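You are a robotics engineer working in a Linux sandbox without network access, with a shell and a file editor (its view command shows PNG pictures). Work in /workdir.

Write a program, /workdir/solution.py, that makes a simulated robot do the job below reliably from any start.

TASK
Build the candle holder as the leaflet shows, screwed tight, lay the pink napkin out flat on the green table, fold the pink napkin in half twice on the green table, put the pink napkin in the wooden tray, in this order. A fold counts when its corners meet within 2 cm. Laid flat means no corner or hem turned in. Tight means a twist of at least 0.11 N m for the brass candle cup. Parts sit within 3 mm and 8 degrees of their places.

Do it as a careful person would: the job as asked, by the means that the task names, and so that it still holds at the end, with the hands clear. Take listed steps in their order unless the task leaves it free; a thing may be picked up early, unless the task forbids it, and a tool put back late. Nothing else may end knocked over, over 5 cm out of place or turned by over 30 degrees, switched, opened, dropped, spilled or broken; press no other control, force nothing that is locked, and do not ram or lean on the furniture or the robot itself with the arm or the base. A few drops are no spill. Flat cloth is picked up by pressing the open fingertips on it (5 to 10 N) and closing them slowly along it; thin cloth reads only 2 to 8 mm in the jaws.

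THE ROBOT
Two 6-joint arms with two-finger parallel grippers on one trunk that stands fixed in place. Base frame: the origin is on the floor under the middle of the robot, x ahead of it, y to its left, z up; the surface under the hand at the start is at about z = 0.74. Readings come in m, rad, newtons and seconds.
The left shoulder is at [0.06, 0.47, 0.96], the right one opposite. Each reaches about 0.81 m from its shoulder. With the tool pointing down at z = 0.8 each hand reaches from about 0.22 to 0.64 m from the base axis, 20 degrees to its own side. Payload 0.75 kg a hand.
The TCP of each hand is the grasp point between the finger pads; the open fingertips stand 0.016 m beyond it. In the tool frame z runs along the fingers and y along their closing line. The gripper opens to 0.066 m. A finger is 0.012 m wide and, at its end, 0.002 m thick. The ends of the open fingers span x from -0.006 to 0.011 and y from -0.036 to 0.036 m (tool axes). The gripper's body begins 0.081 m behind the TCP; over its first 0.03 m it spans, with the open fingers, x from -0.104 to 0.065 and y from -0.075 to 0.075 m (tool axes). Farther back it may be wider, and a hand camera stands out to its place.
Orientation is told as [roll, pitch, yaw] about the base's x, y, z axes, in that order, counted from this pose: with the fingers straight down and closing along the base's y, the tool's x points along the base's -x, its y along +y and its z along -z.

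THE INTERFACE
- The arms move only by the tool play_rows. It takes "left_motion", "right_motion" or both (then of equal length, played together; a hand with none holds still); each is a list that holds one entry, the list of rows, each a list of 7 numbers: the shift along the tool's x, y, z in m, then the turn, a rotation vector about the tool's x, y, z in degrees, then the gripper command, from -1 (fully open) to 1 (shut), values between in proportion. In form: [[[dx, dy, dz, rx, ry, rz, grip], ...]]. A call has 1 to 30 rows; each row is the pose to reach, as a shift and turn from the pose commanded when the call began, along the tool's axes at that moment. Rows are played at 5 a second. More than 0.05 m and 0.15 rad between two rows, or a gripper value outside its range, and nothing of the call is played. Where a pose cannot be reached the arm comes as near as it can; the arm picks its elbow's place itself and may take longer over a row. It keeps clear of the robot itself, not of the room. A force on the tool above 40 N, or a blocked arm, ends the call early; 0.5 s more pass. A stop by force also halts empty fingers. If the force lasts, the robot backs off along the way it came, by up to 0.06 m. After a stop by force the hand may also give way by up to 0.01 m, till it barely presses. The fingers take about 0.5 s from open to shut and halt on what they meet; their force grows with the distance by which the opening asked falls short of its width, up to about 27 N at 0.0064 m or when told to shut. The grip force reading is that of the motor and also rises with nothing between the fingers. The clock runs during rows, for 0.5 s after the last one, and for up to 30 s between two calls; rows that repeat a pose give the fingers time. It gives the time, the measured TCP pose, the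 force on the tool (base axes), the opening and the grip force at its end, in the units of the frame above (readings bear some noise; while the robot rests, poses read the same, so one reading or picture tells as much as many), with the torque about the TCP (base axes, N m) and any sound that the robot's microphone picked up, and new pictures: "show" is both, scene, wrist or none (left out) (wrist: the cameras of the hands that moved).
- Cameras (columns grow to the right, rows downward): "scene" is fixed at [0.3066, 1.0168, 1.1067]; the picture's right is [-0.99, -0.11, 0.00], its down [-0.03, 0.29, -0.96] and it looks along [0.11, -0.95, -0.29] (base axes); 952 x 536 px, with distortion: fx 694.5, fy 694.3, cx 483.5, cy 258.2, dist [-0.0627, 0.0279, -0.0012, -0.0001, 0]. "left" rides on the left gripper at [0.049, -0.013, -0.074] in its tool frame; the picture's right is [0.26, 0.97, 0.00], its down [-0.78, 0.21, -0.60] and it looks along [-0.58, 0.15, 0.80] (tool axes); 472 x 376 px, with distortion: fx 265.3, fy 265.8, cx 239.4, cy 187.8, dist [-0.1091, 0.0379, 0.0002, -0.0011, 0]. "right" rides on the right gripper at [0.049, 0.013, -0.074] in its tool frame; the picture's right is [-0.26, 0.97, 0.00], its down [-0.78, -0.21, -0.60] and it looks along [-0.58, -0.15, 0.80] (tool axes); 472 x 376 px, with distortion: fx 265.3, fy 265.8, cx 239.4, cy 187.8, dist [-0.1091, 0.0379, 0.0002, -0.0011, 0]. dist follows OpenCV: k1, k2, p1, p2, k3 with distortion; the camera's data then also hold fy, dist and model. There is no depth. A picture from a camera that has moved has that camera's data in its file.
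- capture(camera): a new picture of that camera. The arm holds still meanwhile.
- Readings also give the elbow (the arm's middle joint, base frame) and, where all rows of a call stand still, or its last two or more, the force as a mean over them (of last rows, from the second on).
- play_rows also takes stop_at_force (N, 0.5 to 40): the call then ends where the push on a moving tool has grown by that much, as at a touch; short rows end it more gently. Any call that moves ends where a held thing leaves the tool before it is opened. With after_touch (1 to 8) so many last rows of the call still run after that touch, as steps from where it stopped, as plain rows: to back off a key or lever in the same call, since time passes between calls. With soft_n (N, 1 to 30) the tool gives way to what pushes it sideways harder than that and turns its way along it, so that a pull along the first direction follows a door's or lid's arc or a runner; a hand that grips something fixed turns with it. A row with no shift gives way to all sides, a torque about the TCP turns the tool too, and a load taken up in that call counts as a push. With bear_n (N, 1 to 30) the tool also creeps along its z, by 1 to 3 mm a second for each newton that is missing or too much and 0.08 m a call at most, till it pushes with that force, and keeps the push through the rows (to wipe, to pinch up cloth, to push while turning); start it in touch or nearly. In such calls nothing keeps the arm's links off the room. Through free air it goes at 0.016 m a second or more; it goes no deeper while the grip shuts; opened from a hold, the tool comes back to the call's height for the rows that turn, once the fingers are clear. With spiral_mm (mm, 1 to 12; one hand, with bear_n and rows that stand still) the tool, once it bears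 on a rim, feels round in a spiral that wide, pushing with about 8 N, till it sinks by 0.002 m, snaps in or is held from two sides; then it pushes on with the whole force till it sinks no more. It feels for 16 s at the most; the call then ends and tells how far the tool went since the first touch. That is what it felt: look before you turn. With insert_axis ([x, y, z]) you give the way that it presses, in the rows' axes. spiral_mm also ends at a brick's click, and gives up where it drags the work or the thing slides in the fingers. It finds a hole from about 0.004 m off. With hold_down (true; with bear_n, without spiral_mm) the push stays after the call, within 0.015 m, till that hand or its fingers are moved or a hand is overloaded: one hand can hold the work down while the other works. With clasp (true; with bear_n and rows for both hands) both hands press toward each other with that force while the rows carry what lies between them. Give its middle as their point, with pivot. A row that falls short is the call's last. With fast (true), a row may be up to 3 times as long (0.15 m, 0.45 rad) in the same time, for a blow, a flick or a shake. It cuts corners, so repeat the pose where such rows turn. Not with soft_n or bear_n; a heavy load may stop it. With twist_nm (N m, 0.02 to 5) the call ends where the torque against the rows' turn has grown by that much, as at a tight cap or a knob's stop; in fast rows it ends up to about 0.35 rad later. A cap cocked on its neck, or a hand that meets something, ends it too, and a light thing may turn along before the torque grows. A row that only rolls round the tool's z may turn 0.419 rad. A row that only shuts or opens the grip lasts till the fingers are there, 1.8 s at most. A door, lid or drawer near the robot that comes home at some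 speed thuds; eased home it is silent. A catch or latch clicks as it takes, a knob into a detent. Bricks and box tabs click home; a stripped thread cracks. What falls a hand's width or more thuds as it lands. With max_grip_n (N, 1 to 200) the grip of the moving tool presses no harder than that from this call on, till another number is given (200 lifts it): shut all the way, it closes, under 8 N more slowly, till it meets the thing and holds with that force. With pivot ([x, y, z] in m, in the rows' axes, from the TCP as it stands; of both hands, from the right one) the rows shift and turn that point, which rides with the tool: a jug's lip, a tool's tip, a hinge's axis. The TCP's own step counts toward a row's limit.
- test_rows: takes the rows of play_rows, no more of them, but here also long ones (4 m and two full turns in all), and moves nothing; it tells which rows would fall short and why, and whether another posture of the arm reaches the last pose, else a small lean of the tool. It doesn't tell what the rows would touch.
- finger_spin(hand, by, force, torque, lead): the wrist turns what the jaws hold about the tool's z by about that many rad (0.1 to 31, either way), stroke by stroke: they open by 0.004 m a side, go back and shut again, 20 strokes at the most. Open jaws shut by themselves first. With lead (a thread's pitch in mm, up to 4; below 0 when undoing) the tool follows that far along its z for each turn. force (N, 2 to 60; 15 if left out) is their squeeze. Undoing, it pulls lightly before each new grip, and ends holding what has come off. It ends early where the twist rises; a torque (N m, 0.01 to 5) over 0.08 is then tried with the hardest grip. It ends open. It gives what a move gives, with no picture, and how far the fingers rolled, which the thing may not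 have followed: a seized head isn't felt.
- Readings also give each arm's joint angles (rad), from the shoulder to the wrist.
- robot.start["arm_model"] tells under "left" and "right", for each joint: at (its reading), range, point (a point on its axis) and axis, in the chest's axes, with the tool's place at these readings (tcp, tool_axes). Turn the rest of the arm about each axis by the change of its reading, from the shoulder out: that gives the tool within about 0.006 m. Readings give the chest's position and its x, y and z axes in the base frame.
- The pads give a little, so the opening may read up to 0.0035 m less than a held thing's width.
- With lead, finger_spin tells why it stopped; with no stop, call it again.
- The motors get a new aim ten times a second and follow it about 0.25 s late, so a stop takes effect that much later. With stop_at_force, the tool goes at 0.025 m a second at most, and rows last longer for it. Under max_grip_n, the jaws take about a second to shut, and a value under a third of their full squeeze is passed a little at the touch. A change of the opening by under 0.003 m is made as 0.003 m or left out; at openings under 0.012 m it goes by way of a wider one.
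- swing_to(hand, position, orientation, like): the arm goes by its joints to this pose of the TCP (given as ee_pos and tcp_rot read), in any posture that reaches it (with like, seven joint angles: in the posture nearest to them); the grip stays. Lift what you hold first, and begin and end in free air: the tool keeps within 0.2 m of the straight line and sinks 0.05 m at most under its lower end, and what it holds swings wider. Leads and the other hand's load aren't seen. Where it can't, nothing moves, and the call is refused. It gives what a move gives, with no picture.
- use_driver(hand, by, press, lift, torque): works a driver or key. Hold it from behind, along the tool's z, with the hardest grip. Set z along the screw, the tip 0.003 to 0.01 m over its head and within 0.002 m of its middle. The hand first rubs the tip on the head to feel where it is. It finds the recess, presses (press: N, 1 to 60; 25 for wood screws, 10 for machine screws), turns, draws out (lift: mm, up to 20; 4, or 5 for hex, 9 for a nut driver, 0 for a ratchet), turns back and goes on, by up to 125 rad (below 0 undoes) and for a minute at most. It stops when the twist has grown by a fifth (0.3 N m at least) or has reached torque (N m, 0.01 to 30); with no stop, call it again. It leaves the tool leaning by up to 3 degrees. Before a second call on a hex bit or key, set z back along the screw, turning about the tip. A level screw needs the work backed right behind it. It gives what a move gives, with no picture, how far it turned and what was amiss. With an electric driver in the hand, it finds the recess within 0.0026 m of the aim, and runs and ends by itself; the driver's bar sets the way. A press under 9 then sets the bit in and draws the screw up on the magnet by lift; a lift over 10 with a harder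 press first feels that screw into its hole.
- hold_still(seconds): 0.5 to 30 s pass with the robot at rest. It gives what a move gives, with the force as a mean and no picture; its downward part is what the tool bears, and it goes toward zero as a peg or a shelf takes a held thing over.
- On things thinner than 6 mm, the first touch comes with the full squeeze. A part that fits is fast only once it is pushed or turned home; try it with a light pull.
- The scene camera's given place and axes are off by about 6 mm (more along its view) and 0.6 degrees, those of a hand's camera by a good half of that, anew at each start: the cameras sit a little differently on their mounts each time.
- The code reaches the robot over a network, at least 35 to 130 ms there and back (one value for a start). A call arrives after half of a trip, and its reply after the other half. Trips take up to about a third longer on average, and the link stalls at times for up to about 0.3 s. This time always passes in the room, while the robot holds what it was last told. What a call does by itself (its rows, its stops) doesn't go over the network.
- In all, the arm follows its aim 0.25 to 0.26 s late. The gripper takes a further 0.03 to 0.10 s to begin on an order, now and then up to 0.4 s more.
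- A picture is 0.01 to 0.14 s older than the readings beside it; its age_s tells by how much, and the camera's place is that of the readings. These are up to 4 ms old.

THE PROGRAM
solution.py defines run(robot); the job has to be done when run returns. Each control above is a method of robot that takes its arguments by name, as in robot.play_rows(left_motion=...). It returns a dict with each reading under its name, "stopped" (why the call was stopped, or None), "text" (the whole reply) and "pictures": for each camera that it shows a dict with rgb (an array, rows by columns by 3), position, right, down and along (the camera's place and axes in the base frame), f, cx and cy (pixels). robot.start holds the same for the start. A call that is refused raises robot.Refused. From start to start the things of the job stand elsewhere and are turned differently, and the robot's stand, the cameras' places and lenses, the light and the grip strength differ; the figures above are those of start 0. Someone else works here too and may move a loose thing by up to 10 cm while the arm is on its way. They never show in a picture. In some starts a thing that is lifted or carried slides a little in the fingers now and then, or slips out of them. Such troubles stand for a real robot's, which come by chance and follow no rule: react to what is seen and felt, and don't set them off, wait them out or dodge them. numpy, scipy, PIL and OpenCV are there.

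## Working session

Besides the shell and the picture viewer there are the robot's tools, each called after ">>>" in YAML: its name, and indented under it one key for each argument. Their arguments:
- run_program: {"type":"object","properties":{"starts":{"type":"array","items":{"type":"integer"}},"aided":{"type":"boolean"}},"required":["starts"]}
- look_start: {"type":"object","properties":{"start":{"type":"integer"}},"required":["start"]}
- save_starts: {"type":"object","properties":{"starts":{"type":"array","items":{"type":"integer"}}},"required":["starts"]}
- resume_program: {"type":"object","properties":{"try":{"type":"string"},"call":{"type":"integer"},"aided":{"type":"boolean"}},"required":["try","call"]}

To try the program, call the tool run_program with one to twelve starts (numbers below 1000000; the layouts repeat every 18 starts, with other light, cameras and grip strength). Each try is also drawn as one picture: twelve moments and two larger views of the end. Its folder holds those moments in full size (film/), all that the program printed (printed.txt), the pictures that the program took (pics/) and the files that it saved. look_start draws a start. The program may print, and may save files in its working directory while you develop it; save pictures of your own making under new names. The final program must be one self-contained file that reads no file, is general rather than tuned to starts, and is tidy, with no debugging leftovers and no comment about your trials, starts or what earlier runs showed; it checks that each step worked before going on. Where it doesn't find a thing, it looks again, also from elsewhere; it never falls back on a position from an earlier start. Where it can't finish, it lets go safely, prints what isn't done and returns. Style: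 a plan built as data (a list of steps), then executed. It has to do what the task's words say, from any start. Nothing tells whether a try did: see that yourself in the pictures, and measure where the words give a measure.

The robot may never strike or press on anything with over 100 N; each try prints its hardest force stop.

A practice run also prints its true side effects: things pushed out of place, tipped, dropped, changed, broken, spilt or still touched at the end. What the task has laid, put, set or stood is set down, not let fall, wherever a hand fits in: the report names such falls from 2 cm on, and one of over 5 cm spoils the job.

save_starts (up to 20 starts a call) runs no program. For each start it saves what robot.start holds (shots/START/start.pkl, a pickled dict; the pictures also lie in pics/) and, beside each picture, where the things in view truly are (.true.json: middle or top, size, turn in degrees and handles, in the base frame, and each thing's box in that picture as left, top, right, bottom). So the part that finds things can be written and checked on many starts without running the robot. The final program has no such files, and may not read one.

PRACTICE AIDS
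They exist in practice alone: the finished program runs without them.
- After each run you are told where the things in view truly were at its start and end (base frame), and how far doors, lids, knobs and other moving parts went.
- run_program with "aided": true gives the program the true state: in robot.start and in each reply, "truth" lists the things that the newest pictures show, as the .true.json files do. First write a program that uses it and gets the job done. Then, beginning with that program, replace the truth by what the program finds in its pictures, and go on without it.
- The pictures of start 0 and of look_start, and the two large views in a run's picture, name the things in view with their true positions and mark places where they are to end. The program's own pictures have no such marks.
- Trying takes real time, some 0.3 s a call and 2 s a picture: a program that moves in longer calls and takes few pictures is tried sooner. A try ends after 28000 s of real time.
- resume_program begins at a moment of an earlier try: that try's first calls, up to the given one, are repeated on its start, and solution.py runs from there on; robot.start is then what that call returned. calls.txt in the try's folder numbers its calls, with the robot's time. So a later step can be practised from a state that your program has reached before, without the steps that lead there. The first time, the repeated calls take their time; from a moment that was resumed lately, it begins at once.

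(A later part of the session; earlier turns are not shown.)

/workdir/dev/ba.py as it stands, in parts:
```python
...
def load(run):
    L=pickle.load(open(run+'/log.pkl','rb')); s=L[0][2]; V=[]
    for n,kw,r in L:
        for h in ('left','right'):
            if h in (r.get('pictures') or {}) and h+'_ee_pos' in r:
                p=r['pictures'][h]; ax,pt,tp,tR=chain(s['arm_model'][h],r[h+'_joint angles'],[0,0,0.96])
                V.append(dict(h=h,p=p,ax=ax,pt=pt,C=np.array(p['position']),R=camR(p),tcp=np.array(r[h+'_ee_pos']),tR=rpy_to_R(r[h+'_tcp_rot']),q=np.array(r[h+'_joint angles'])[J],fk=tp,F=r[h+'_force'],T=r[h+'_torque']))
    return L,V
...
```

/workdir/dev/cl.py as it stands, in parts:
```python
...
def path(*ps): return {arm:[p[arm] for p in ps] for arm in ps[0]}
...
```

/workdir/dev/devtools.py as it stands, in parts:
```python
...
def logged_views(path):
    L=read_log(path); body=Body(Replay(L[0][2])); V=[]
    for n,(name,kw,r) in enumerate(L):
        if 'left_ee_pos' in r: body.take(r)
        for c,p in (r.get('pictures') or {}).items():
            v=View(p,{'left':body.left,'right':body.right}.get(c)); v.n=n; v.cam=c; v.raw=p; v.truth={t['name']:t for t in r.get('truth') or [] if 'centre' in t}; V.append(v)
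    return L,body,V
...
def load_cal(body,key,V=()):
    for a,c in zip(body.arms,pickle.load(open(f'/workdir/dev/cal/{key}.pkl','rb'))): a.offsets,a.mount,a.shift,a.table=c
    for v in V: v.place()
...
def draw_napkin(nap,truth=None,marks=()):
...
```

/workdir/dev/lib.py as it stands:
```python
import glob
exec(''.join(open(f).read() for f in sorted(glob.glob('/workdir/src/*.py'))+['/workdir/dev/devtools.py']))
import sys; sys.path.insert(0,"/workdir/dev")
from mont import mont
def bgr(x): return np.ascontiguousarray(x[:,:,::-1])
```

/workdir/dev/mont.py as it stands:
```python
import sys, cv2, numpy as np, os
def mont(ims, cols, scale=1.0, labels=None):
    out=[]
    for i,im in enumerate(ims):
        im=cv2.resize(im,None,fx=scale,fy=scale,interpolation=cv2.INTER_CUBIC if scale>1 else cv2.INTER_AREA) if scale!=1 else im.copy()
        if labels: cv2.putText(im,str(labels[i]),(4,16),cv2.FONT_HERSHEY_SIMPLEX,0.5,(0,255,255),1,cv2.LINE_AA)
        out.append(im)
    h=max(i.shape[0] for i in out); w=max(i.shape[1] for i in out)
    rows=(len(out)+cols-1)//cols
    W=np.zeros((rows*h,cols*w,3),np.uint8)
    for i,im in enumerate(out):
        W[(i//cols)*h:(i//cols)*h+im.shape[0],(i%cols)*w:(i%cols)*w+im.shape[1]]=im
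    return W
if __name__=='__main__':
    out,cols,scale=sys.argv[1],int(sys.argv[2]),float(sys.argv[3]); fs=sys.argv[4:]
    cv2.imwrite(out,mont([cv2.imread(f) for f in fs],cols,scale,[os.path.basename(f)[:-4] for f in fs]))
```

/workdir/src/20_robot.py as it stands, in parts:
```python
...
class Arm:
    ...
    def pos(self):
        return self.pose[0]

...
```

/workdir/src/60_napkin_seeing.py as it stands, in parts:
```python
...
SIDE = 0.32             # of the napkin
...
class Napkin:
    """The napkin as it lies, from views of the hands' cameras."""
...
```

```bash
cd /workdir && cat dev/c3.py dev/fake.py; for f in x1 x2 x3 x4 x5 x6; do echo "# $f"; cat dev/$f.py; done | cut -c1-260
```

```text
SKIP_CAL=True
def look(body,centre):
    body.move({a:[(at((max(centre[0]-0.16,0.22),centre[1]+0.24*a.side),0.28),attitude(-1.2*a.side,-0.15))] for a in body.arms},grip=-1,rest=1)
    views=[body.view(a) for a in body.arms]
    n=Napkin(views,centre); t=body.robot.truth['pink napkin']
    cv2.imwrite(f'nap{body.robot.n:03d}.png',draw_napkin(n,t)); say('LOOK',round(n.area/SIDE**2,3),t['lies_open'],t['top_z'],t['own_corners'],[round(float(c.score),2) for c in n.corners[:4]])
    return n
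def pinch(body,arm,pose,gap,force=7):
    body.go(arm,raised(pose,0.006),speed=0.1); body.settle({arm:raised(pose,0.006)},0.002,2)
    ax=(arm.commanded.T@-UP).tolist()
    body.still([arm],[grip_for(gap)]*3,bear_n=force,insert_axis=ax)
    f=arm.force[2]; 
    w=np.r_[np.arange(gap-0.005,0.012,-0.005),0,0]
    st=body.still([arm],[grip_for(x) for x in w],bear_n=force,insert_axis=ax)
    say('PINCH',arm.name,'F',f,arm.force[2],'w',arm.width,'tip',arm.tip,'aim',pose[0]+TIP*pose[1][:,2],st)
    body.view(arm)
def release(body,arms,gap):
    for arm in arms:
        ax=(arm.commanded.T@-UP).tolist()
        body.still([arm],[1,1]+[grip_for(x) for x in np.r_[np.arange(0.015,gap,0.01),gap]],bear_n=4,insert_axis=ax)
def run(robot):
    robot=Recorder(robot); body=Body(robot); L,R=body.arms
    dev_cal(robot,body); key=int(dev_key(robot)); gap=[0.05,0.06][key%2]
    body.view(); tb=robot.start['truth']; tb=[t for t in tb if t['name']=='green table'][0]['top']
    front,y0=tb[0]-0.33,tb[1]-0.02
    centre=np.array(robot.truth['pink napkin']['centre'][:2])
    for it in range(2):
        n=look(body,centre); best=None
        for a in n.corners:
            for b in n.corners:
                arc=((b.index-a.index)%len(n.rim))*0.001
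                if a is b or arc>0.37 or a.xy[1]-b.xy[1]<0.15 : continue
                sc=a.score+b.score+2*min(arc,0.3)
                if best is None or sc>best[0]: best=(sc,a,b,arc)
        if best is None: say('no pair'); return
        sc,a,b,arc=best; say('PAIR',a.xy,a.score,b.xy,b.score,'arc',arc)
        grips={}
        for arm,c,hem,other in ((L,a,a.first,a.second),(R,b,b.second,b.first)):
            inward=across(hem)*np.sign(across(hem)@other)
            xy=c.xy+inward*(0.008+gap/2)+hem*(0.016+max(0,other@hem)*0.06)
            grips[arm]=(xy,heading(hem))
        plans=[]
        for one,two in ((L,R),(R,L)):
          for f1 in (0,1):
            for f2 in (0,1):
              flip={one:f1,two:f2}; ps={}
              for arm in body.arms:
                  yaw=grips[arm][1]+math.pi*flip[arm]
                  for lean in (0,0.1,-0.1,0.2,-0.2,0.3,-0.3,0.4,-0.4,0.5,-0.5,0.6,-0.6):
                      rot=attitude(yaw,lean); p=(at(grips[arm][0]+0.003*toward(yaw),0.001)-TIP*rot[:,2],rot)
                      hang=arm.reaching(at((front+0.15,y0+arm.side*0.14),0.3),attitude(-arm.side*math.pi/2+math.pi*flip[arm],0.15*(1-2*flip[arm])))
                      if hang and arm.follows(p,raised(p,0.1),hang): ps[arm]=p; ps[arm.name]=abs(lean); break
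              if L not in ps or R not in ps: continue
              away=unit(np.r_[(ps[one][0]-ps[two][0])[:2],0]); tip=ps[one][0]+TIP*ps[one][1][:,2]
              for lean in np.arange(0,1.0,0.1):
                  rot=turn(np.cross(UP,away)*lean)@ps[one][1]; p=(tip+UP*0.02+away*0.02*lean-TIP*rot[:,2],rot)
                  g=min(hand_box(p).gap(hand_box(raised(ps[two],h))) for h in (0,0.04,0.08))
                  if g>0.015 and one.reaches(*p):
                      plans.append((lean+ps['left']+ps['right']+0.3*(f1+f2)+0.1*((a.score<b.score)!=(one is L)),one,two,flip,ps,p,lean)); break
        if not plans: say('no opts',grips); return
        cost,one,two,flip,ps,p,lean=min(plans,key=lambda q:q[0]); say('PLAN',one.name,[flip[x] for x in body.arms],ps['left'],ps['right'],lean)
        def over(arm,pose):
            top=raised(pose,0.12); mid=arm.reaching((arm.tip+top[0])/2,attitude(arm.bearing(pose[0])))
            return [top] if arm.follows(arm.pose,top) else [mid,top]
        body.go(two,park_pose(two))
        body.go(one,*over(one,ps[one]),raised(ps[one],0.03),grip=grip_for(gap)); pinch(body,one,ps[one],gap)
        body.go(one,raised(one.pose,0.02),p,speed=0.1,grip=1); say('W',one.width)
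        body.go(two,*over(two,ps[two]),raised(ps[two],0.03),grip=grip_for(gap)); pinch(body,two,ps[two],gap)
        yaws={arm:-arm.side*math.pi/2+math.pi*flip[arm] for arm in body.arms}
        def both(x,h,sep,lean=0.15): return {arm:arm.reaching(at((x,y0+arm.side*(sep/2-0.003)),h),attitude(yaws[arm],lean*(1-2*flip[arm]))) for arm in body.arms}
        def path(*ps): return {arm:[p[arm] for p in ps] for arm in body.arms}
        body.move({arm:[raised(arm.pose,0.05)] for arm in body.arms},speed=0.1,grip=1); say('W',L.width,R.width)
        sep=max(norm(L.tip-R.tip),0.25)
        body.move(path(both(front+0.15,0.30,min(sep,0.27),0.4)),speed=0.15); body.view(); say('W',L.width,R.width)
        for sep in (0.27,0.285,0.295)+((0.305,0.315) if it and key%3==0 else ()):
            body.move(path(both(front+0.15,0.30,sep)),speed=0.05); say('STRETCH',sep,round(L.tip[1]-R.tip[1],4),L.force,R.force,L.width,R.width)
        body.view(); say(robot.truth['pink napkin']['own_corners'])
        sep=0.285
        body.move(path(both(front+0.26,0.31,sep),both(front+0.37,0.30,sep)),speed=0.15,rest=2); body.view()
        xe=front+0.02+0.008+gap/2
        body.move(path(*[both(front+0.37+(xe-front-0.37)*s,0.285+(0.02-0.285)*s,sep) for s in (0.1,0.25,0.5,0.75,1)],both(xe,0.008,sep,0)),speed=0.12); body.view()
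        release(body,body.arms,gap)
        body.move({arm:[raised(arm.pose,0.08)] for arm in body.arms},speed=0.15)
        centre=np.array([front+0.18,y0])
    look(body,centre)
"""Dry run: python3 fake.py RUN  -> runs solution.py's run() on a kinematic robot over a flat picture of that run's table."""
import sys, os, shutil
run=sys.argv[1]; key=run.split('_start')[1]
d=f'/workdir/v/fake_start{key}'; shutil.rmtree(d,ignore_errors=True); os.makedirs(d); os.chdir(d)
if os.environ.get('QUIET'): open('.link','w')
exec(open('/workdir/solution.py').read().replace("def run(robot)","def run_(robot)"))
Lg,B0,V0=logged_views('/workdir/runs/'+run); load_cal(B0,key,V0)
wv=[v for v in V0 if v.arm]
sel=[v for v in wv if str(v.n) in sys.argv[2].split(',')] if len(sys.argv)>2 else wv[-2:]
TOP=Map(sel,(0.45,0.1),0.55); TINT=np.where(TOP.known[...,None],TOP.tint,0).astype(np.float32)
class Fake:
    class Refused(Exception): pass
    def __init__(s):
        s.start=Lg[0][2]; s.b=Body(Replay(s.start)); load_cal(s.b,key); s.r=dict(s.start); s.t=0
        s.cmd={a:a.chain(a.q+a.sag(a.q))[2:] for a in s.b.arms}; s.v0={a:[v for v in wv if v.cam==a.name][0] for a in s.b.arms}
        s.truth=sel[-1].truth; s.slack={a:np.zeros(6) for a in s.b.arms}; s.qc={a:a.q+a.sag(a.q) for a in s.b.arms}
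    def put(s,a,pos,rot,grip):
        qc=a.solve(pos,rot,s.qc[a]); p,r=a.chain(qc)[2:]
        if norm(p-pos)>0.003: print('!!! short',a.name,pos,norm(p-pos))
        if (qc<a.limits[:,0]).any() or (qc>a.limits[:,1]).any(): print('!!! limit',a.name,qc)
        if pos[2]<0.9 and (pos[0]<0.215 or hand_box((pos+UP*0.012,rot)).gap(STAND)<-0.02): print('!!! stand',a.name,pos)
        s.slack[a]=np.clip(s.slack[a]+qc-s.qc[a],-1.2*a.STICK,1.2*a.STICK); s.qc[a]=qc
        q=qc-a.sag(qc)-s.slack[a]; p,r=a.chain(q)[2:]
        low=a.chain(q+a.offsets); low=(low[2]+TIP*low[3][:,2])[2]-TABLE_Z
        if low<0: q=a.solve(p-UP*low,r,q); p,r=a.chain(q)[2:]
        m=r@DOWN.T; j=np.array(s.r[a.name+'_joint angles'],float); j[a.JOINTS]=q
        s.r.update({a.name+'_ee_pos':list(p.round(4)),a.name+'_tcp_rot':[math.atan2(m[2,1],m[2,2]),-math.asin(m[2,0]),math.atan2(m[1,0],m[0,0])],a.name+'_joint angles':list(j),a.name+'_width':round(max((1-grip)/2*OPENING,0.002),4)})
        a.read(s.r)
    def reply(s,**kw):
        return {**s.r,'t':s.t,'stopped':None,'text':'','pictures':{},'truth':list(s.truth.values()),**kw}
    def play_rows(s,**kw):
        M={a:np.array(kw[a.name+'_motion'][0]) for a in s.b.arms if a.name+'_motion' in kw}; n=len(next(iter(M.values())))
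        assert 1<=n<=30 and all(len(m)==n for m in M.values())
        for a,m in M.items():
            dd=np.diff(np.r_[np.zeros((1,7)),m],axis=0)
            if np.linalg.norm(dd[:,:3],axis=1).max()>0.05 or (np.linalg.norm(np.radians(dd[:,3:6]),axis=1).max()>0.15 and np.abs(m[:,:5]).max()>0): print('!!! REFUSED',np.linalg.norm(dd[:,:3],axis=1).max(),np.linalg.norm(np.radians(dd[:,3:6]),axis=1).max())
        c0=dict(s.cmd); worst=9
        for k in range(n):
            for a,m in M.items():
                s.cmd[a]=(c0[a][0]+c0[a][1]@m[k,:3],c0[a][1]@turn(np.radians(m[k,3:6]))); s.put(a,*s.cmd[a],m[k,6])
            worst=min(worst,hand_box(s.b.left.pose).gap(hand_box(s.b.right.pose)))
        if worst<0.005: print('!!! hands gap',worst)
        if 'bear_n' in kw:
            for a,m in M.items():
                s.cmd[a]=(s.cmd[a][0]-UP*min(0.08,a.tip[2]-TABLE_Z+0.008),s.cmd[a][1]); s.put(a,*s.cmd[a],m[-1,6])
        s.t+=0.5+0.2*n
        return s.reply()
    def hold_still(s,seconds): s.t+=seconds; return s.reply()
    def capture(s,camera):
        p=dict([v for v in V0 if v.cam==camera][0].raw)
        if camera!='scene':
            a=s.b.left if camera=='left' else s.b.right; v=s.v0[a]; tcp,tool=v.joints[2:]; pos,rot=a.chain(a.q)[2:]; T=rot@tool.T
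            p['position']=pos+T@(v.told[0]-tcp); p['right'],p['down'],p['along']=(T@v.told[1]).T
            w=View(p,a); g=w.ground(np.stack(np.meshgrid(np.arange(w.size[0]),np.arange(w.size[1])),-1).astype(float))
            px=((g[...,:2]-TOP.origin)/TOP.step).astype(np.float32); t=cv2.remap(TINT,px[...,1],px[...,0],cv2.INTER_LINEAR)+a.table
            gg=t[...,2]-(t[...,0]+t[...,1])/3; im=np.clip(np.exp(np.dstack([gg+t[...,0],gg,gg+t[...,1]]))-4,0,255).astype(np.uint8); im[finger_mask(w,0)]=30; p['rgb']=im
        return s.reply(pictures={camera:p})
run_(Fake())
# x1
def run(robot):
    robot,body,front,y0=setup(robot); L,R=body.arms
    def both(x,h,sep,lean=0.0): return {a:a.reaching(at((x,y0+a.side*(sep/2-0.003)),h),attitude(-a.side*math.pi/2,lean)) for a in body.arms}
    sep=0.285
    body.move(path(both(front+0.03,0.31,sep)),speed=0.12,rest=3,grip=1); body.view()
    body.move(path(*[both(front+0.03+0.29*s,0.29-0.26*s,sep) for s in (0.1,0.25,0.5,0.75,1)]),speed=0.12); body.view()
    body.still(body.arms,[0,-0.5,-0.5]); lift(body,body.arms,0.08)
    centre=np.array([front+0.18,y0]); n=look(body,centre,'pass1'); t=robot.truth['pink napkin']['own_corners']
    t=sorted(sorted(t)[:2],key=lambda c:-c[1]); a,b=[near_corner(n,c) for c in t]; gap=0.045; ps={}
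    for arm,c,hem,other in ((L,a,a.first,a.second),(R,b,b.second,b.first)):
        inward=across(hem)*np.sign(across(hem)@other)
        ps[arm]=flat_pose(arm,c.xy+inward*(0.008+gap/2)+hem*0.014,heading(hem))
    pinch(body,ps,gap); body.view(L); body.view(R)
    sep=norm(L.tip-R.tip)
    lift(body,body.arms,0.05,speed=0.1,grip=1); say('W',L.width,R.width)
    body.move(path(both(front+0.15,0.30,sep),both(front+0.26,0.31,sep),both(front+0.38,0.31,sep)),speed=0.15,rest=3); body.view(); body.view(L); body.view(R)
    body.move(path(*[both(front+0.38-0.30*s,0.29-0.27*s,sep) for s in (0.1,0.25,0.5,0.75,1)]),speed=0.12); body.view(L); body.view(R)
    body.still(body.arms,[0,-0.5,-0.5]); body.view(L); body.view(R); lift(body,body.arms,0.08)
    n=look(body,centre,'pass2'); t=robot.truth['pink napkin']['own_corners']
    t=sorted(sorted(t)[:2],key=lambda c:-c[1]); a,b=[near_corner(n,c) for c in t]; ps={}
    for arm,c,hem,other in ((L,a,a.first,a.second),(R,b,b.second,b.first)):
        ps[arm]=flat_pose(arm,c.xy+other*0.010+hem*0.02,-arm.side*math.pi/2)
    drag(body,ps,{L:(-0.04,0.004),R:(-0.04,-0.004)})
    n=look(body,centre,'polish')
# x2
def run(robot):
    robot,body,front,y0=setup(robot); L,R=body.arms; y0-=0.04
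    def both(x,h,sep,yaw=math.pi/2,lean=0.0): return {a:a.reaching(at((x,y0+a.side*sep/2),h),tilt(attitude(-a.side*yaw),lean)) for a in body.arms}
    sep=0.28
    body.move(path(both(front+0.2,0.31,sep),both(front+0.30,0.31,sep)),speed=0.15,rest=2,grip=1)
    body.move(path(*[both(front+0.30-0.27*s,0.29-0.26*s,sep) for s in (0.1,0.25,0.5,0.75,1)]),speed=0.15)
    body.still(body.arms,[0,-0.5]); lift(body,body.arms,0.08)
    centre=np.array([front+0.18,y0]); n=look(body,centre,'pass1'); gap=0.045
    a,b=two_corners(body,n); ps={L:corner_pinch(L,a,gap),R:corner_pinch(R,b,gap)}
    pinch(body,ps,gap); body.view(L); body.view(R)
    sep=norm(L.tip-R.tip); yaw=math.pi/4
    lift(body,body.arms,0.05,speed=0.1,grip=1); say('W',L.width,R.width,sep)
    body.move(path(both(front+0.22,0.25,sep,yaw),both(front+0.28,0.32,sep,yaw),both(front+0.38,0.32,sep,yaw)),speed=0.15,rest=2); body.view(); body.view(L); body.view(R)
    body.move(path(*[both(front+0.38-0.32*s,0.29-0.27*s,sep,yaw,0.7) for s in (0.1,0.25,0.5,0.75,1)]),speed=0.12); body.view(); body.view(L); body.view(R)
    body.still(body.arms,[0,-0.5,-0.5]); body.view(); body.view(L); body.view(R); say('TIPS',L.tip,R.tip)
    body.move({a:[(a.pos+[-0.04,0,0.02],a.rot),(a.pos+[-0.05,0,0.09],a.rot)] for a in body.arms},speed=0.1)
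    n=look(body,centre,'pass2')
# x3
import re
def run(robot):
    body=Body(robot); L,R=body.arms
    def rows(a,ps):
        p0,r0=a.chain(a.q+a.sag(a.q))[2:]
        return [[[*(r0.T@(p-p0)),*np.degrees(turn_of(r0.T@r)),-0.5] for p,r in ps]]
    def first(r):
        m=re.findall(r"[Rr]ows? (\d+)[^\n]*?(meet[^;\n]*)",r['text']); return (int(m[0][0]),m[0][1]) if m else None
    STAND=Box((-0.1,0,0.805),np.eye(3),(0.275,0.7,0.025)); k=0
    for yaw in (0,-45,-90,-135,90):
        for tl in (-0.3,0,0.4,0.8):
            for h in (0,0.03):
                rot=turn([0,-tl,0])@attitude(math.radians(yaw)); xs=np.arange(0.38,0.149,-0.008)[:29]
                ps=[(at((0.38,0.15),0.2),rot)]+[(at((x,0.15),h)-TIP*rot[:,2],rot) for x in xs]
                r=robot.test_rows(left_motion=rows(L,ps)); f=first(r)
                if k<2: say(r['text']); k+=1
                say('stand',yaw,tl,h,f and (round(xs[f[0]-2],3),round(hand_box(ps[f[0]-1]).gap(STAND),3),f[1][:30]) or r['text'][:100])
    for yl,yr,ll,lr in ((-90,90,0,0),(0,0,0,0),(90,-90,0,0),(90,90,0,0),(-90,90,0.3,0.3),(-90,90,0.6,0.6),(90,-90,-0.3,-0.3),(-45,45,0,0),(-45,45,0.4,0.4),(-90,90,0.7,0)):
        seps=np.arange(0.30,0.04,-0.009)[:29]; P={}
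        for a,y,l in ((L,yl,ll),(R,yr,lr)):
            rot=attitude(math.radians(y),l); P[a]=[(at((0.36,0.2*a.side),0.2),rot)]+[(at((0.36,s/2*a.side),0.02)-TIP*rot[:,2],rot) for s in seps]
        r=robot.test_rows(left_motion=rows(L,P[L]),right_motion=rows(R,P[R])); f=first(r)
        say('hands',yl,yr,ll,lr,f and (round(seps[f[0]-2],3),round(hand_box(P[L][f[0]-1]).gap(hand_box(P[R][f[0]-1])),3),f[1][:40]) or r['text'][:200])
# x4
def run(robot):
    robot,body,front,y0=setup(robot); L,R=body.arms; y0-=0.03
    def both(x,h,sep,lean=0.0): return {a:a.reaching(at((x,y0+a.side*sep/2),h),tilt(attitude(-a.side*math.pi/2),lean)) for a in body.arms}
    sep=0.28; xe=0.345
    body.move(path(both(0.45,0.31,sep),both(xe+0.27,0.31,sep)),speed=0.15,rest=2,grip=1)
    body.move(path(*[both(xe+0.27-0.28*s,0.29-0.25*s,sep,-0.35*s) for s in (0.1,0.25,0.5,0.75,1)],both(xe,0.006,sep,-0.35)),speed=0.15); body.view(L); body.view(R)
    spread(body,both(xe,0.001,sep),(-1,0),0.06)
    centre=np.array([0.43,y0]); n=look(body,centre,'pass1')
    for k in range(2):
        if n.area/SIDE**2>0.975: break
        nl,nr,fl,fr=quad(n); way=unit(nl+nr-fl-fr); ax=unit(nl-nr)
        drag(body,{L:flat_pose(L,nl-way*0.012-ax*0.02,-math.pi/2),R:flat_pose(R,nr-way*0.012+ax*0.02,math.pi/2)},{L:way*0.04,R:way*0.04}) if min(nl[0],nr[0])>0.29 else drag(body,{L:drag_pose(L,fl+way*0.015-ax*0.02,-way*0.05,-0.7),R:drag_pose(R,fr+way*0.015+ax*
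        n=look(body,centre,'polish')
    nl,nr,fl,fr=quad(n); ax=unit(nl+fl-nr-fr)
    ps={L:flat_pose(L,(nl+fl)/2-ax*0.016,heading(-ax)),R:flat_pose(R,(nr+fr)/2+ax*0.016,heading(ax))}
    pinch(body,ps,0.045); say('W',robot.truth['pink napkin']['own_corners']); body.view(); say('W',robot.truth['pink napkin']['own_corners'])
    sep=norm(L.tip-R.tip); x=(L.tip[0]+R.tip[0])/2
    body.move(path(both(x,0.17,sep),both(0.50,0.16,sep,0.2)),speed=0.1,grip=1,rest=2); body.view(); say('W',L.width,R.width,robot.truth['pink napkin']['own_corners'])
    body.move(path(both(0.46,0.13,sep,0.3),both(0.34,0.015,sep,0.6)),speed=0.12); body.view(L)
    body.still(body.arms,[0.4,0]); body.move({a:[(a.pos+[-0.01,0,0.06],a.rot)] for a in body.arms},speed=0.1)
    n=look(body,centre,'fold1'); body.view()
    nl,nr,fl,fr=quad(n); ax=unit(nl+fl-nr-fr); c=(nl+nr+fl+fr)/4
    body.go(L,park_pose(L))
    pinch(body,{R:flat_pose(R,c,heading(ax)-math.pi/2)},0.045); body.view(); say('W',robot.truth['pink napkin']['own_corners'])
    def one(y,h,lean=0): return R.reaching(at((c[0],c[1]+y),h),tilt(attitude(0),lean,(-1,0,0)))
    body.go(R,one(0,0.17),one(0.06,0.16,0.2),speed=0.1,grip=1,rest=2); body.view(); say('W',R.width,robot.truth['pink napkin']['own_corners'])
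    body.go(R,one(0.02,0.13,0.3),one(-0.10,0.015,0.6),speed=0.12); body.view(R)
    body.still([R],[0.4,0]); body.go(R,(R.pos+[0,-0.02,0.06],R.rot),speed=0.1)
    n=look(body,centre,'fold2'); body.view()
# x5
def run(robot):
    robot,body,front,y0=setup(robot); L,R=body.arms; y0-=0.035
    P=lambda *a,**k: pair(body,*a,**k)
    sep=0.28; xe=0.29
    body.move(path(P((0.45,y0),0,sep,0.31),P((xe+0.27,y0),0,sep,0.31)),speed=0.15,rest=2,grip=1)
    body.move(path(*[P((xe+0.27-0.27*s,y0),0,sep,0.29-0.265*s) for s in (0.1,0.25,0.5,0.75,1)]),speed=0.15)
    body.still(body.arms,[0,-0.5]); lift(body,body.arms,0.08)
    centre=np.array([0.42,y0]); n=look(body,centre,'pass1')
    a,b=two_corners(body,n); s=unit(a.xy-b.xy); nn=-across(s); sep=norm(a.xy-b.xy)-0.032
    pinch(body,P((a.xy+b.xy)/2-nn*0.096,heading(nn),sep,0.001,free=False),0.045)
    lift(body,body.arms,0.05,speed=0.1,grip=1); x0=front+0.03
    body.move(path(P((0.36,y0),0,sep,0.24),P((x0+0.01,y0),0,sep,0.235)),speed=0.12,rest=3); say('W',L.width,R.width,corners(body))
    body.move(path(P((x0+0.03,y0),0,sep,0.21),P((x0+0.10,y0),0,sep,0.15),P((x0+0.19,y0),0,sep,0.10)),speed=0.12,rest=1); say('W',corners(body))
    body.move(path(P((x0+0.165,y0),0,sep,0.07),P((x0+0.11,y0),0,sep,0.02)),speed=0.1); say('W',corners(body))
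    body.still(body.arms,[0.4,0]); lift(body,body.arms,0.08)
    n=look(body,centre,'pass2')
    for k in range(2):
        if n.area/SIDE**2>0.975: break
        nl,nr,fl,fr=quad(n); s=unit(nl-nr); way=-across(s); gl=nl+way*(SIDE+0.015)-fl; gr=nr+way*(SIDE+0.015)-fr
        gl=way*(gl@way); gr=way*(gr@way)
        drag(body,{L:drag_pose(L,fl-way*0.013-s*0.02,gl,-1.0),R:drag_pose(R,fr-way*0.013+s*0.02,gr,1.0)},{L:gl,R:gr},force=3)
        n=look(body,centre,'polish')
    nl,nr,fl,fr=quad(n); s=unit(nl+fl-nr-fr); nn=-across(s); c=(nl+nr+fl+fr)/4; sep=norm(nl+fl-nr-fr)/2-0.032
    if not os.path.exists('.link'): sep=0.288
    phi=math.radians(-15); c1=np.array([0.435,-0.045])
    fold(body,c,heading(nn),sep,c1-toward(phi)*0.08,phi,0.5,0.0)
    n=look(body,c1,'fold1'); c,u,w,h=rect(n); u=u*np.sign(u[1]); say('W rect',c,u,w,h); sep=h-0.032
    if not os.path.exists('.link'): c,u,sep=c1,across(toward(phi)),0.128
    fold(body,c,heading(u),sep,c-u*0.08,heading(u),0.4,0.9)
    n=look(body,c1,'fold2'); body.view()
def fold(body,c,a0,sep,e,a1,tl,slack):
    A=lambda *a:abreast(body,*a); nn=toward(a1)
    st=[A(c,a0,sep,0.001),A(c,a0,sep,0.18,0,0.9),A(e+nn*0.12,a1,sep,0.175,0,0.9),A(e+nn*0.06,a1,sep,0.08,tl/2,0.9),A(e,a1,sep,0.015,tl,slack)]
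    cost,ps=plan_hands(st); say('W plan',cost)
    if ps is None: raise Failed('no plan')
    approach(body,ps[0])
    pinch(body,ps[0],0.045)
    body.move(legs([{a:raised(p,0.03) for a,p in ps[0].items()}]+ps[1:3]),speed=0.12,grip=1,rest=3); say('W',body.left.width,body.right.width,corners(body))
    body.move(legs(ps[3:]),speed=0.12)
    body.still(body.arms,[0.4,0]); body.move({a:[(a.pos+np.r_[-nn*0.015,0.07],a.rot)] for a in body.arms},speed=0.1)
    body.travel({a:(a.pos+[0,0.08*a.side,0.04],a.rot) for a in body.arms})
def approach(body,ps):
    body.travel({a:(p[0]+[0,0.1*a.side,0.11],p[1]) for a,p in ps.items()})
# x6
def pass_along(body,n,far,gap,y0,xn,inset=0.008):
    mid,s,w=hem(body,n,far); out=-across(s)*(1 if far else -1); Y=np.array([0,1.0]); X=np.array([1.0,0])*(1 if far else -1)
    span=w-2*inset-gap; held=SIDE-2*inset-2*gap-0.004; end=np.array([xn+SIDE-0.01 if far else xn+0.01,y0]); start=end-X*0.31
    A=lambda *a:along(body,*a)
    st=[A(mid-out*0.01,s,span,0.001),A(mid-out*0.02,s,held,0.06,0.45),A(np.array([0.39,y0]),Y,held,0.335,0.6),A(start,Y,held,0.325,0.6),A(start+X*0.06,Y,held,0.28,0.6),A(start+X*0.19,Y,held,0.14,0.6),A(end,Y,held,0.025,0.0),A(end,Y,held-0.03,0.001),A(end,Y,hel
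    ps=planned(st); approach(body,ps[0]); pinch(body,ps[0],gap)
    body.move(legs(ps[1:2]),speed=0.1,grip=1); say('W',body.left.width,body.right.width)
    if min(a.width for a in body.arms)<0.0005:
        body.move(legs([{a:raised(p,0.01) for a,p in ps[0].items()}])); body.still(body.arms,[0,-1]); lift(body,body.arms,0.08); return
    body.move(legs(ps[2:3]),speed=0.15,rest=3); say('W hang',corners(body))
    for amp in (0.04,0.08):
        sw=[-1,0,1,0,-1,0,1,0,-1,0,1,0,0,0,0,0]
        body.play({a:[[*(a.commanded.T@[amp*k,0,0]),0,0,0,1] for k in sw] for a in body.arms},fast=True); say('W shaken',amp,body.left.width,body.right.width,corners(body))
        t=body.robot.truth['pink napkin']['own_corners']
        if sorted(c[2] for c in t)[1]<0.785: break
    body.move(legs(ps[3:4]),speed=0.15,rest=2)
    body.move(legs(ps[4:7]),speed=0.15); body.view(body.left); say('W',corners(body))
    body.move(legs(ps[7:8]),speed=0.05); body.follow({a:[p,p] for a,p in ps[7].items()},press=[2,4]); body.view(body.left)
    ws=np.linspace(0.014,0.05,6); t0={a:a.tip for a in body.arms}
    body.follow({a:[between(ps[7][a],ps[8][a],k/8) for k in range(1,9)] for a in body.arms},grip=[grip_for(x) for x in [*ws,0.05,0.05]],press=4); body.view(body.left)
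    say('DRAG spread',[a.tip-t0[a] for a in body.arms])
    lift(body,body.arms,0.07,speed=0.1)
def widen(body,n,far):
    mid,s,w=hem(body,n,far); out=-across(s)*(1 if far else -1); L,R=body.arms
    if w>0.312 and os.path.exists('.link'): return False
    stretch(body,{a:mid-out*0.012+s*a.side*(w/2-0.012) for a in body.arms},{a:s*a.side*((SIDE-w)/2+0.015) for a in body.arms}); return True
def diagonal(body,n,k):
    t=[np.array(c[:2]) for c in sorted(body.robot.truth['pink napkin']['own_corners'])]
    near,far=sorted(t[:2],key=lambda c:-c[1]),sorted(t[2:],key=lambda c:-c[1]); L,R=body.arms
    a,b=(near[0],far[1]) if k==0 else (far[0],near[1]); d=unit(a-b); m=(SIDE*2**0.5-norm(a-b))/2+0.02
    stretch(body,{L:a-d*0.016,R:b+d*0.016},{L:d*m,R:-d*m})
def run(robot):
    robot,body,front,y0=setup(robot); L,R=body.arms; y0-=0.045; centre=np.array([0.42,y0])
    n=look(body,centre,'begin')
    pass_along(body,n,True,0.035,y0,0.275); n=look(body,centre,'far')
    for k in (0,1): diagonal(body,n,k); n=look(body,centre,'diag')
```

```bash
cd /workdir && ls runs | tr '\n' ' '; cat > dev/g6.py <<'E'
import sys; sys.path.insert(0,'/workdir/dev')
from lib import *
ims=[];lb=[]
for run in ['006_start%d'%k for k in (1,2,4,6,8,12)]+['036_start%d'%k for k in (0,3,10,16,17)]+['034_start5']:
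    if not os.path.exists('runs/'+run): continue
    L,body,V=logged_views('runs/'+run); load_cal(body,run.split('start')[1],V)
    vs=[v for v in V if v.arm and 0<v.n<28]; T={}
    for v in V[::-1]: T.update(v.truth)
    t=T['pink napkin']; vs=[v for v in vs if abs(v.pos[1]-t['centre'][1])>0.05 or True]
    n=Napkin(vs,t['centre'][:2],0.2); ims.append(draw_napkin(n,t)); lb.append(run+' %.2f'%(n.area/SIDE**2))
cv2.imwrite('v/a.png',mont(ims,4,0.9,lb))
E
python3 dev/g6.py
```

```text
002_start0 003_start15 003_start16 003_start2 003_start6 004_start10 004_start11 004_start13 005_start10 005_start11 005_start13 006_start1 006_start10 006_start11 006_start12 006_start13 006_start2 006_start3 006_start4 006_start6 006_start8 007_start1 007_start11 007_start13 007_start2 007_start3 007_start4 007_start6 007_start8 008_start11 009_start11 010_start11 011_start11 012_start11 013_start11 014_start11 015_start11 016_start11 017_start11 018_start11 019_start11 020_start11 021_start11 022_start11 023_start11 024_start11 025_start11 026_start11 027_start11 028_start11 029_start11 030_start11 031_start11 032_start11 032_start16 032_start2 033_start11 034_start11 035_start11 036_start0 036_start10 036_start16 036_start17 036_start3 037_start0 
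```

View /workdir/v/a.png

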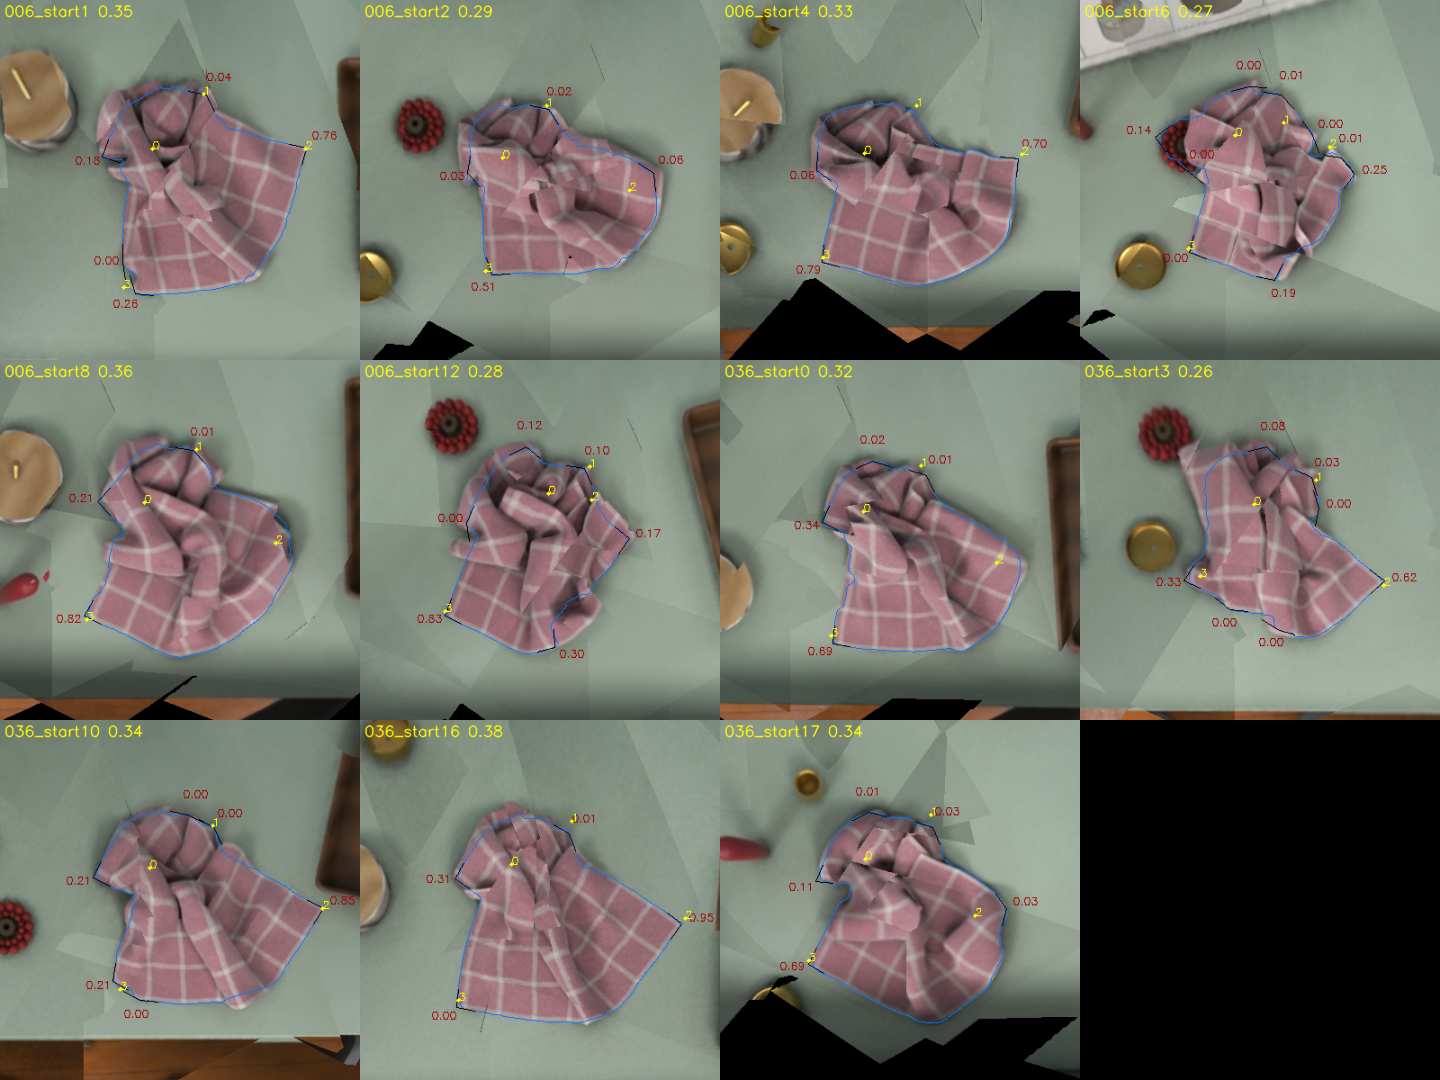

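```bash
cd /workdir && cat > dev/g7.py <<'E'
import json,glob,numpy as np,math
for k in range(18):
    T={}
    for f in glob.glob(f'/workdir/shots/{k}/pics/*.true.json'):
        j=json.load(open(f)); j=j if isinstance(j,list) else j.get('things',j)
        for t in j:
            if 'centre' in t or t['name'] not in T: T[t['name']]=t
    l=T['candle holder leaflet']; tb=T['green table']; tr=T['wooden tray']
    if k==0: print(l,tb,tr)
    c=np.array(l['centre'][:2]); a=math.radians(l['yaw']); u=np.array([math.cos(a),math.sin(a)]); n=np.array([u[1],-u[0]])
    top=tb.get('top',tb.get('centre')); b=math.radians(tr['yaw']); e=0.1175*(abs(math.cos(b))+abs(math.sin(b)))
    print(k,'front %.3f'%(top[0]-0.33),'tray edge %.3f'%(tr['centre'][1]+e),'leaflet foot',(c+u*0.21+n*0.065).round(2),(c-u*0.21+n*0.065).round(2))
E
python3 dev/g7.py; ls runs/016_start11/*.png runs/012_start11/*.png runs/015_start11/*.png
```

```text
runs/012_start11/film.png
runs/012_start11/nap008.png
runs/012_start11/nap024.png
runs/012_start11/nap033.png
runs/015_start11/film.png
runs/015_start11/nap004.png
runs/015_start11/nap026.png
runs/016_start11/film.png
runs/016_start11/nap004.png
runs/016_start11/nap013.png
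runs/016_start11/nap023.png
runs/016_start11/nap037.png
runs/016_start11/nap051.pngTraceback (most recent call last):
  File "/workdir/dev/g7.py", line 8, in <module>
    l=T['candle holder leaflet']; tb=T['green table']; tr=T['wooden tray']
      ~^^^^^^^^^^^^^^^^^^^^^^^^^
KeyError: 'candle holder leaflet'
```

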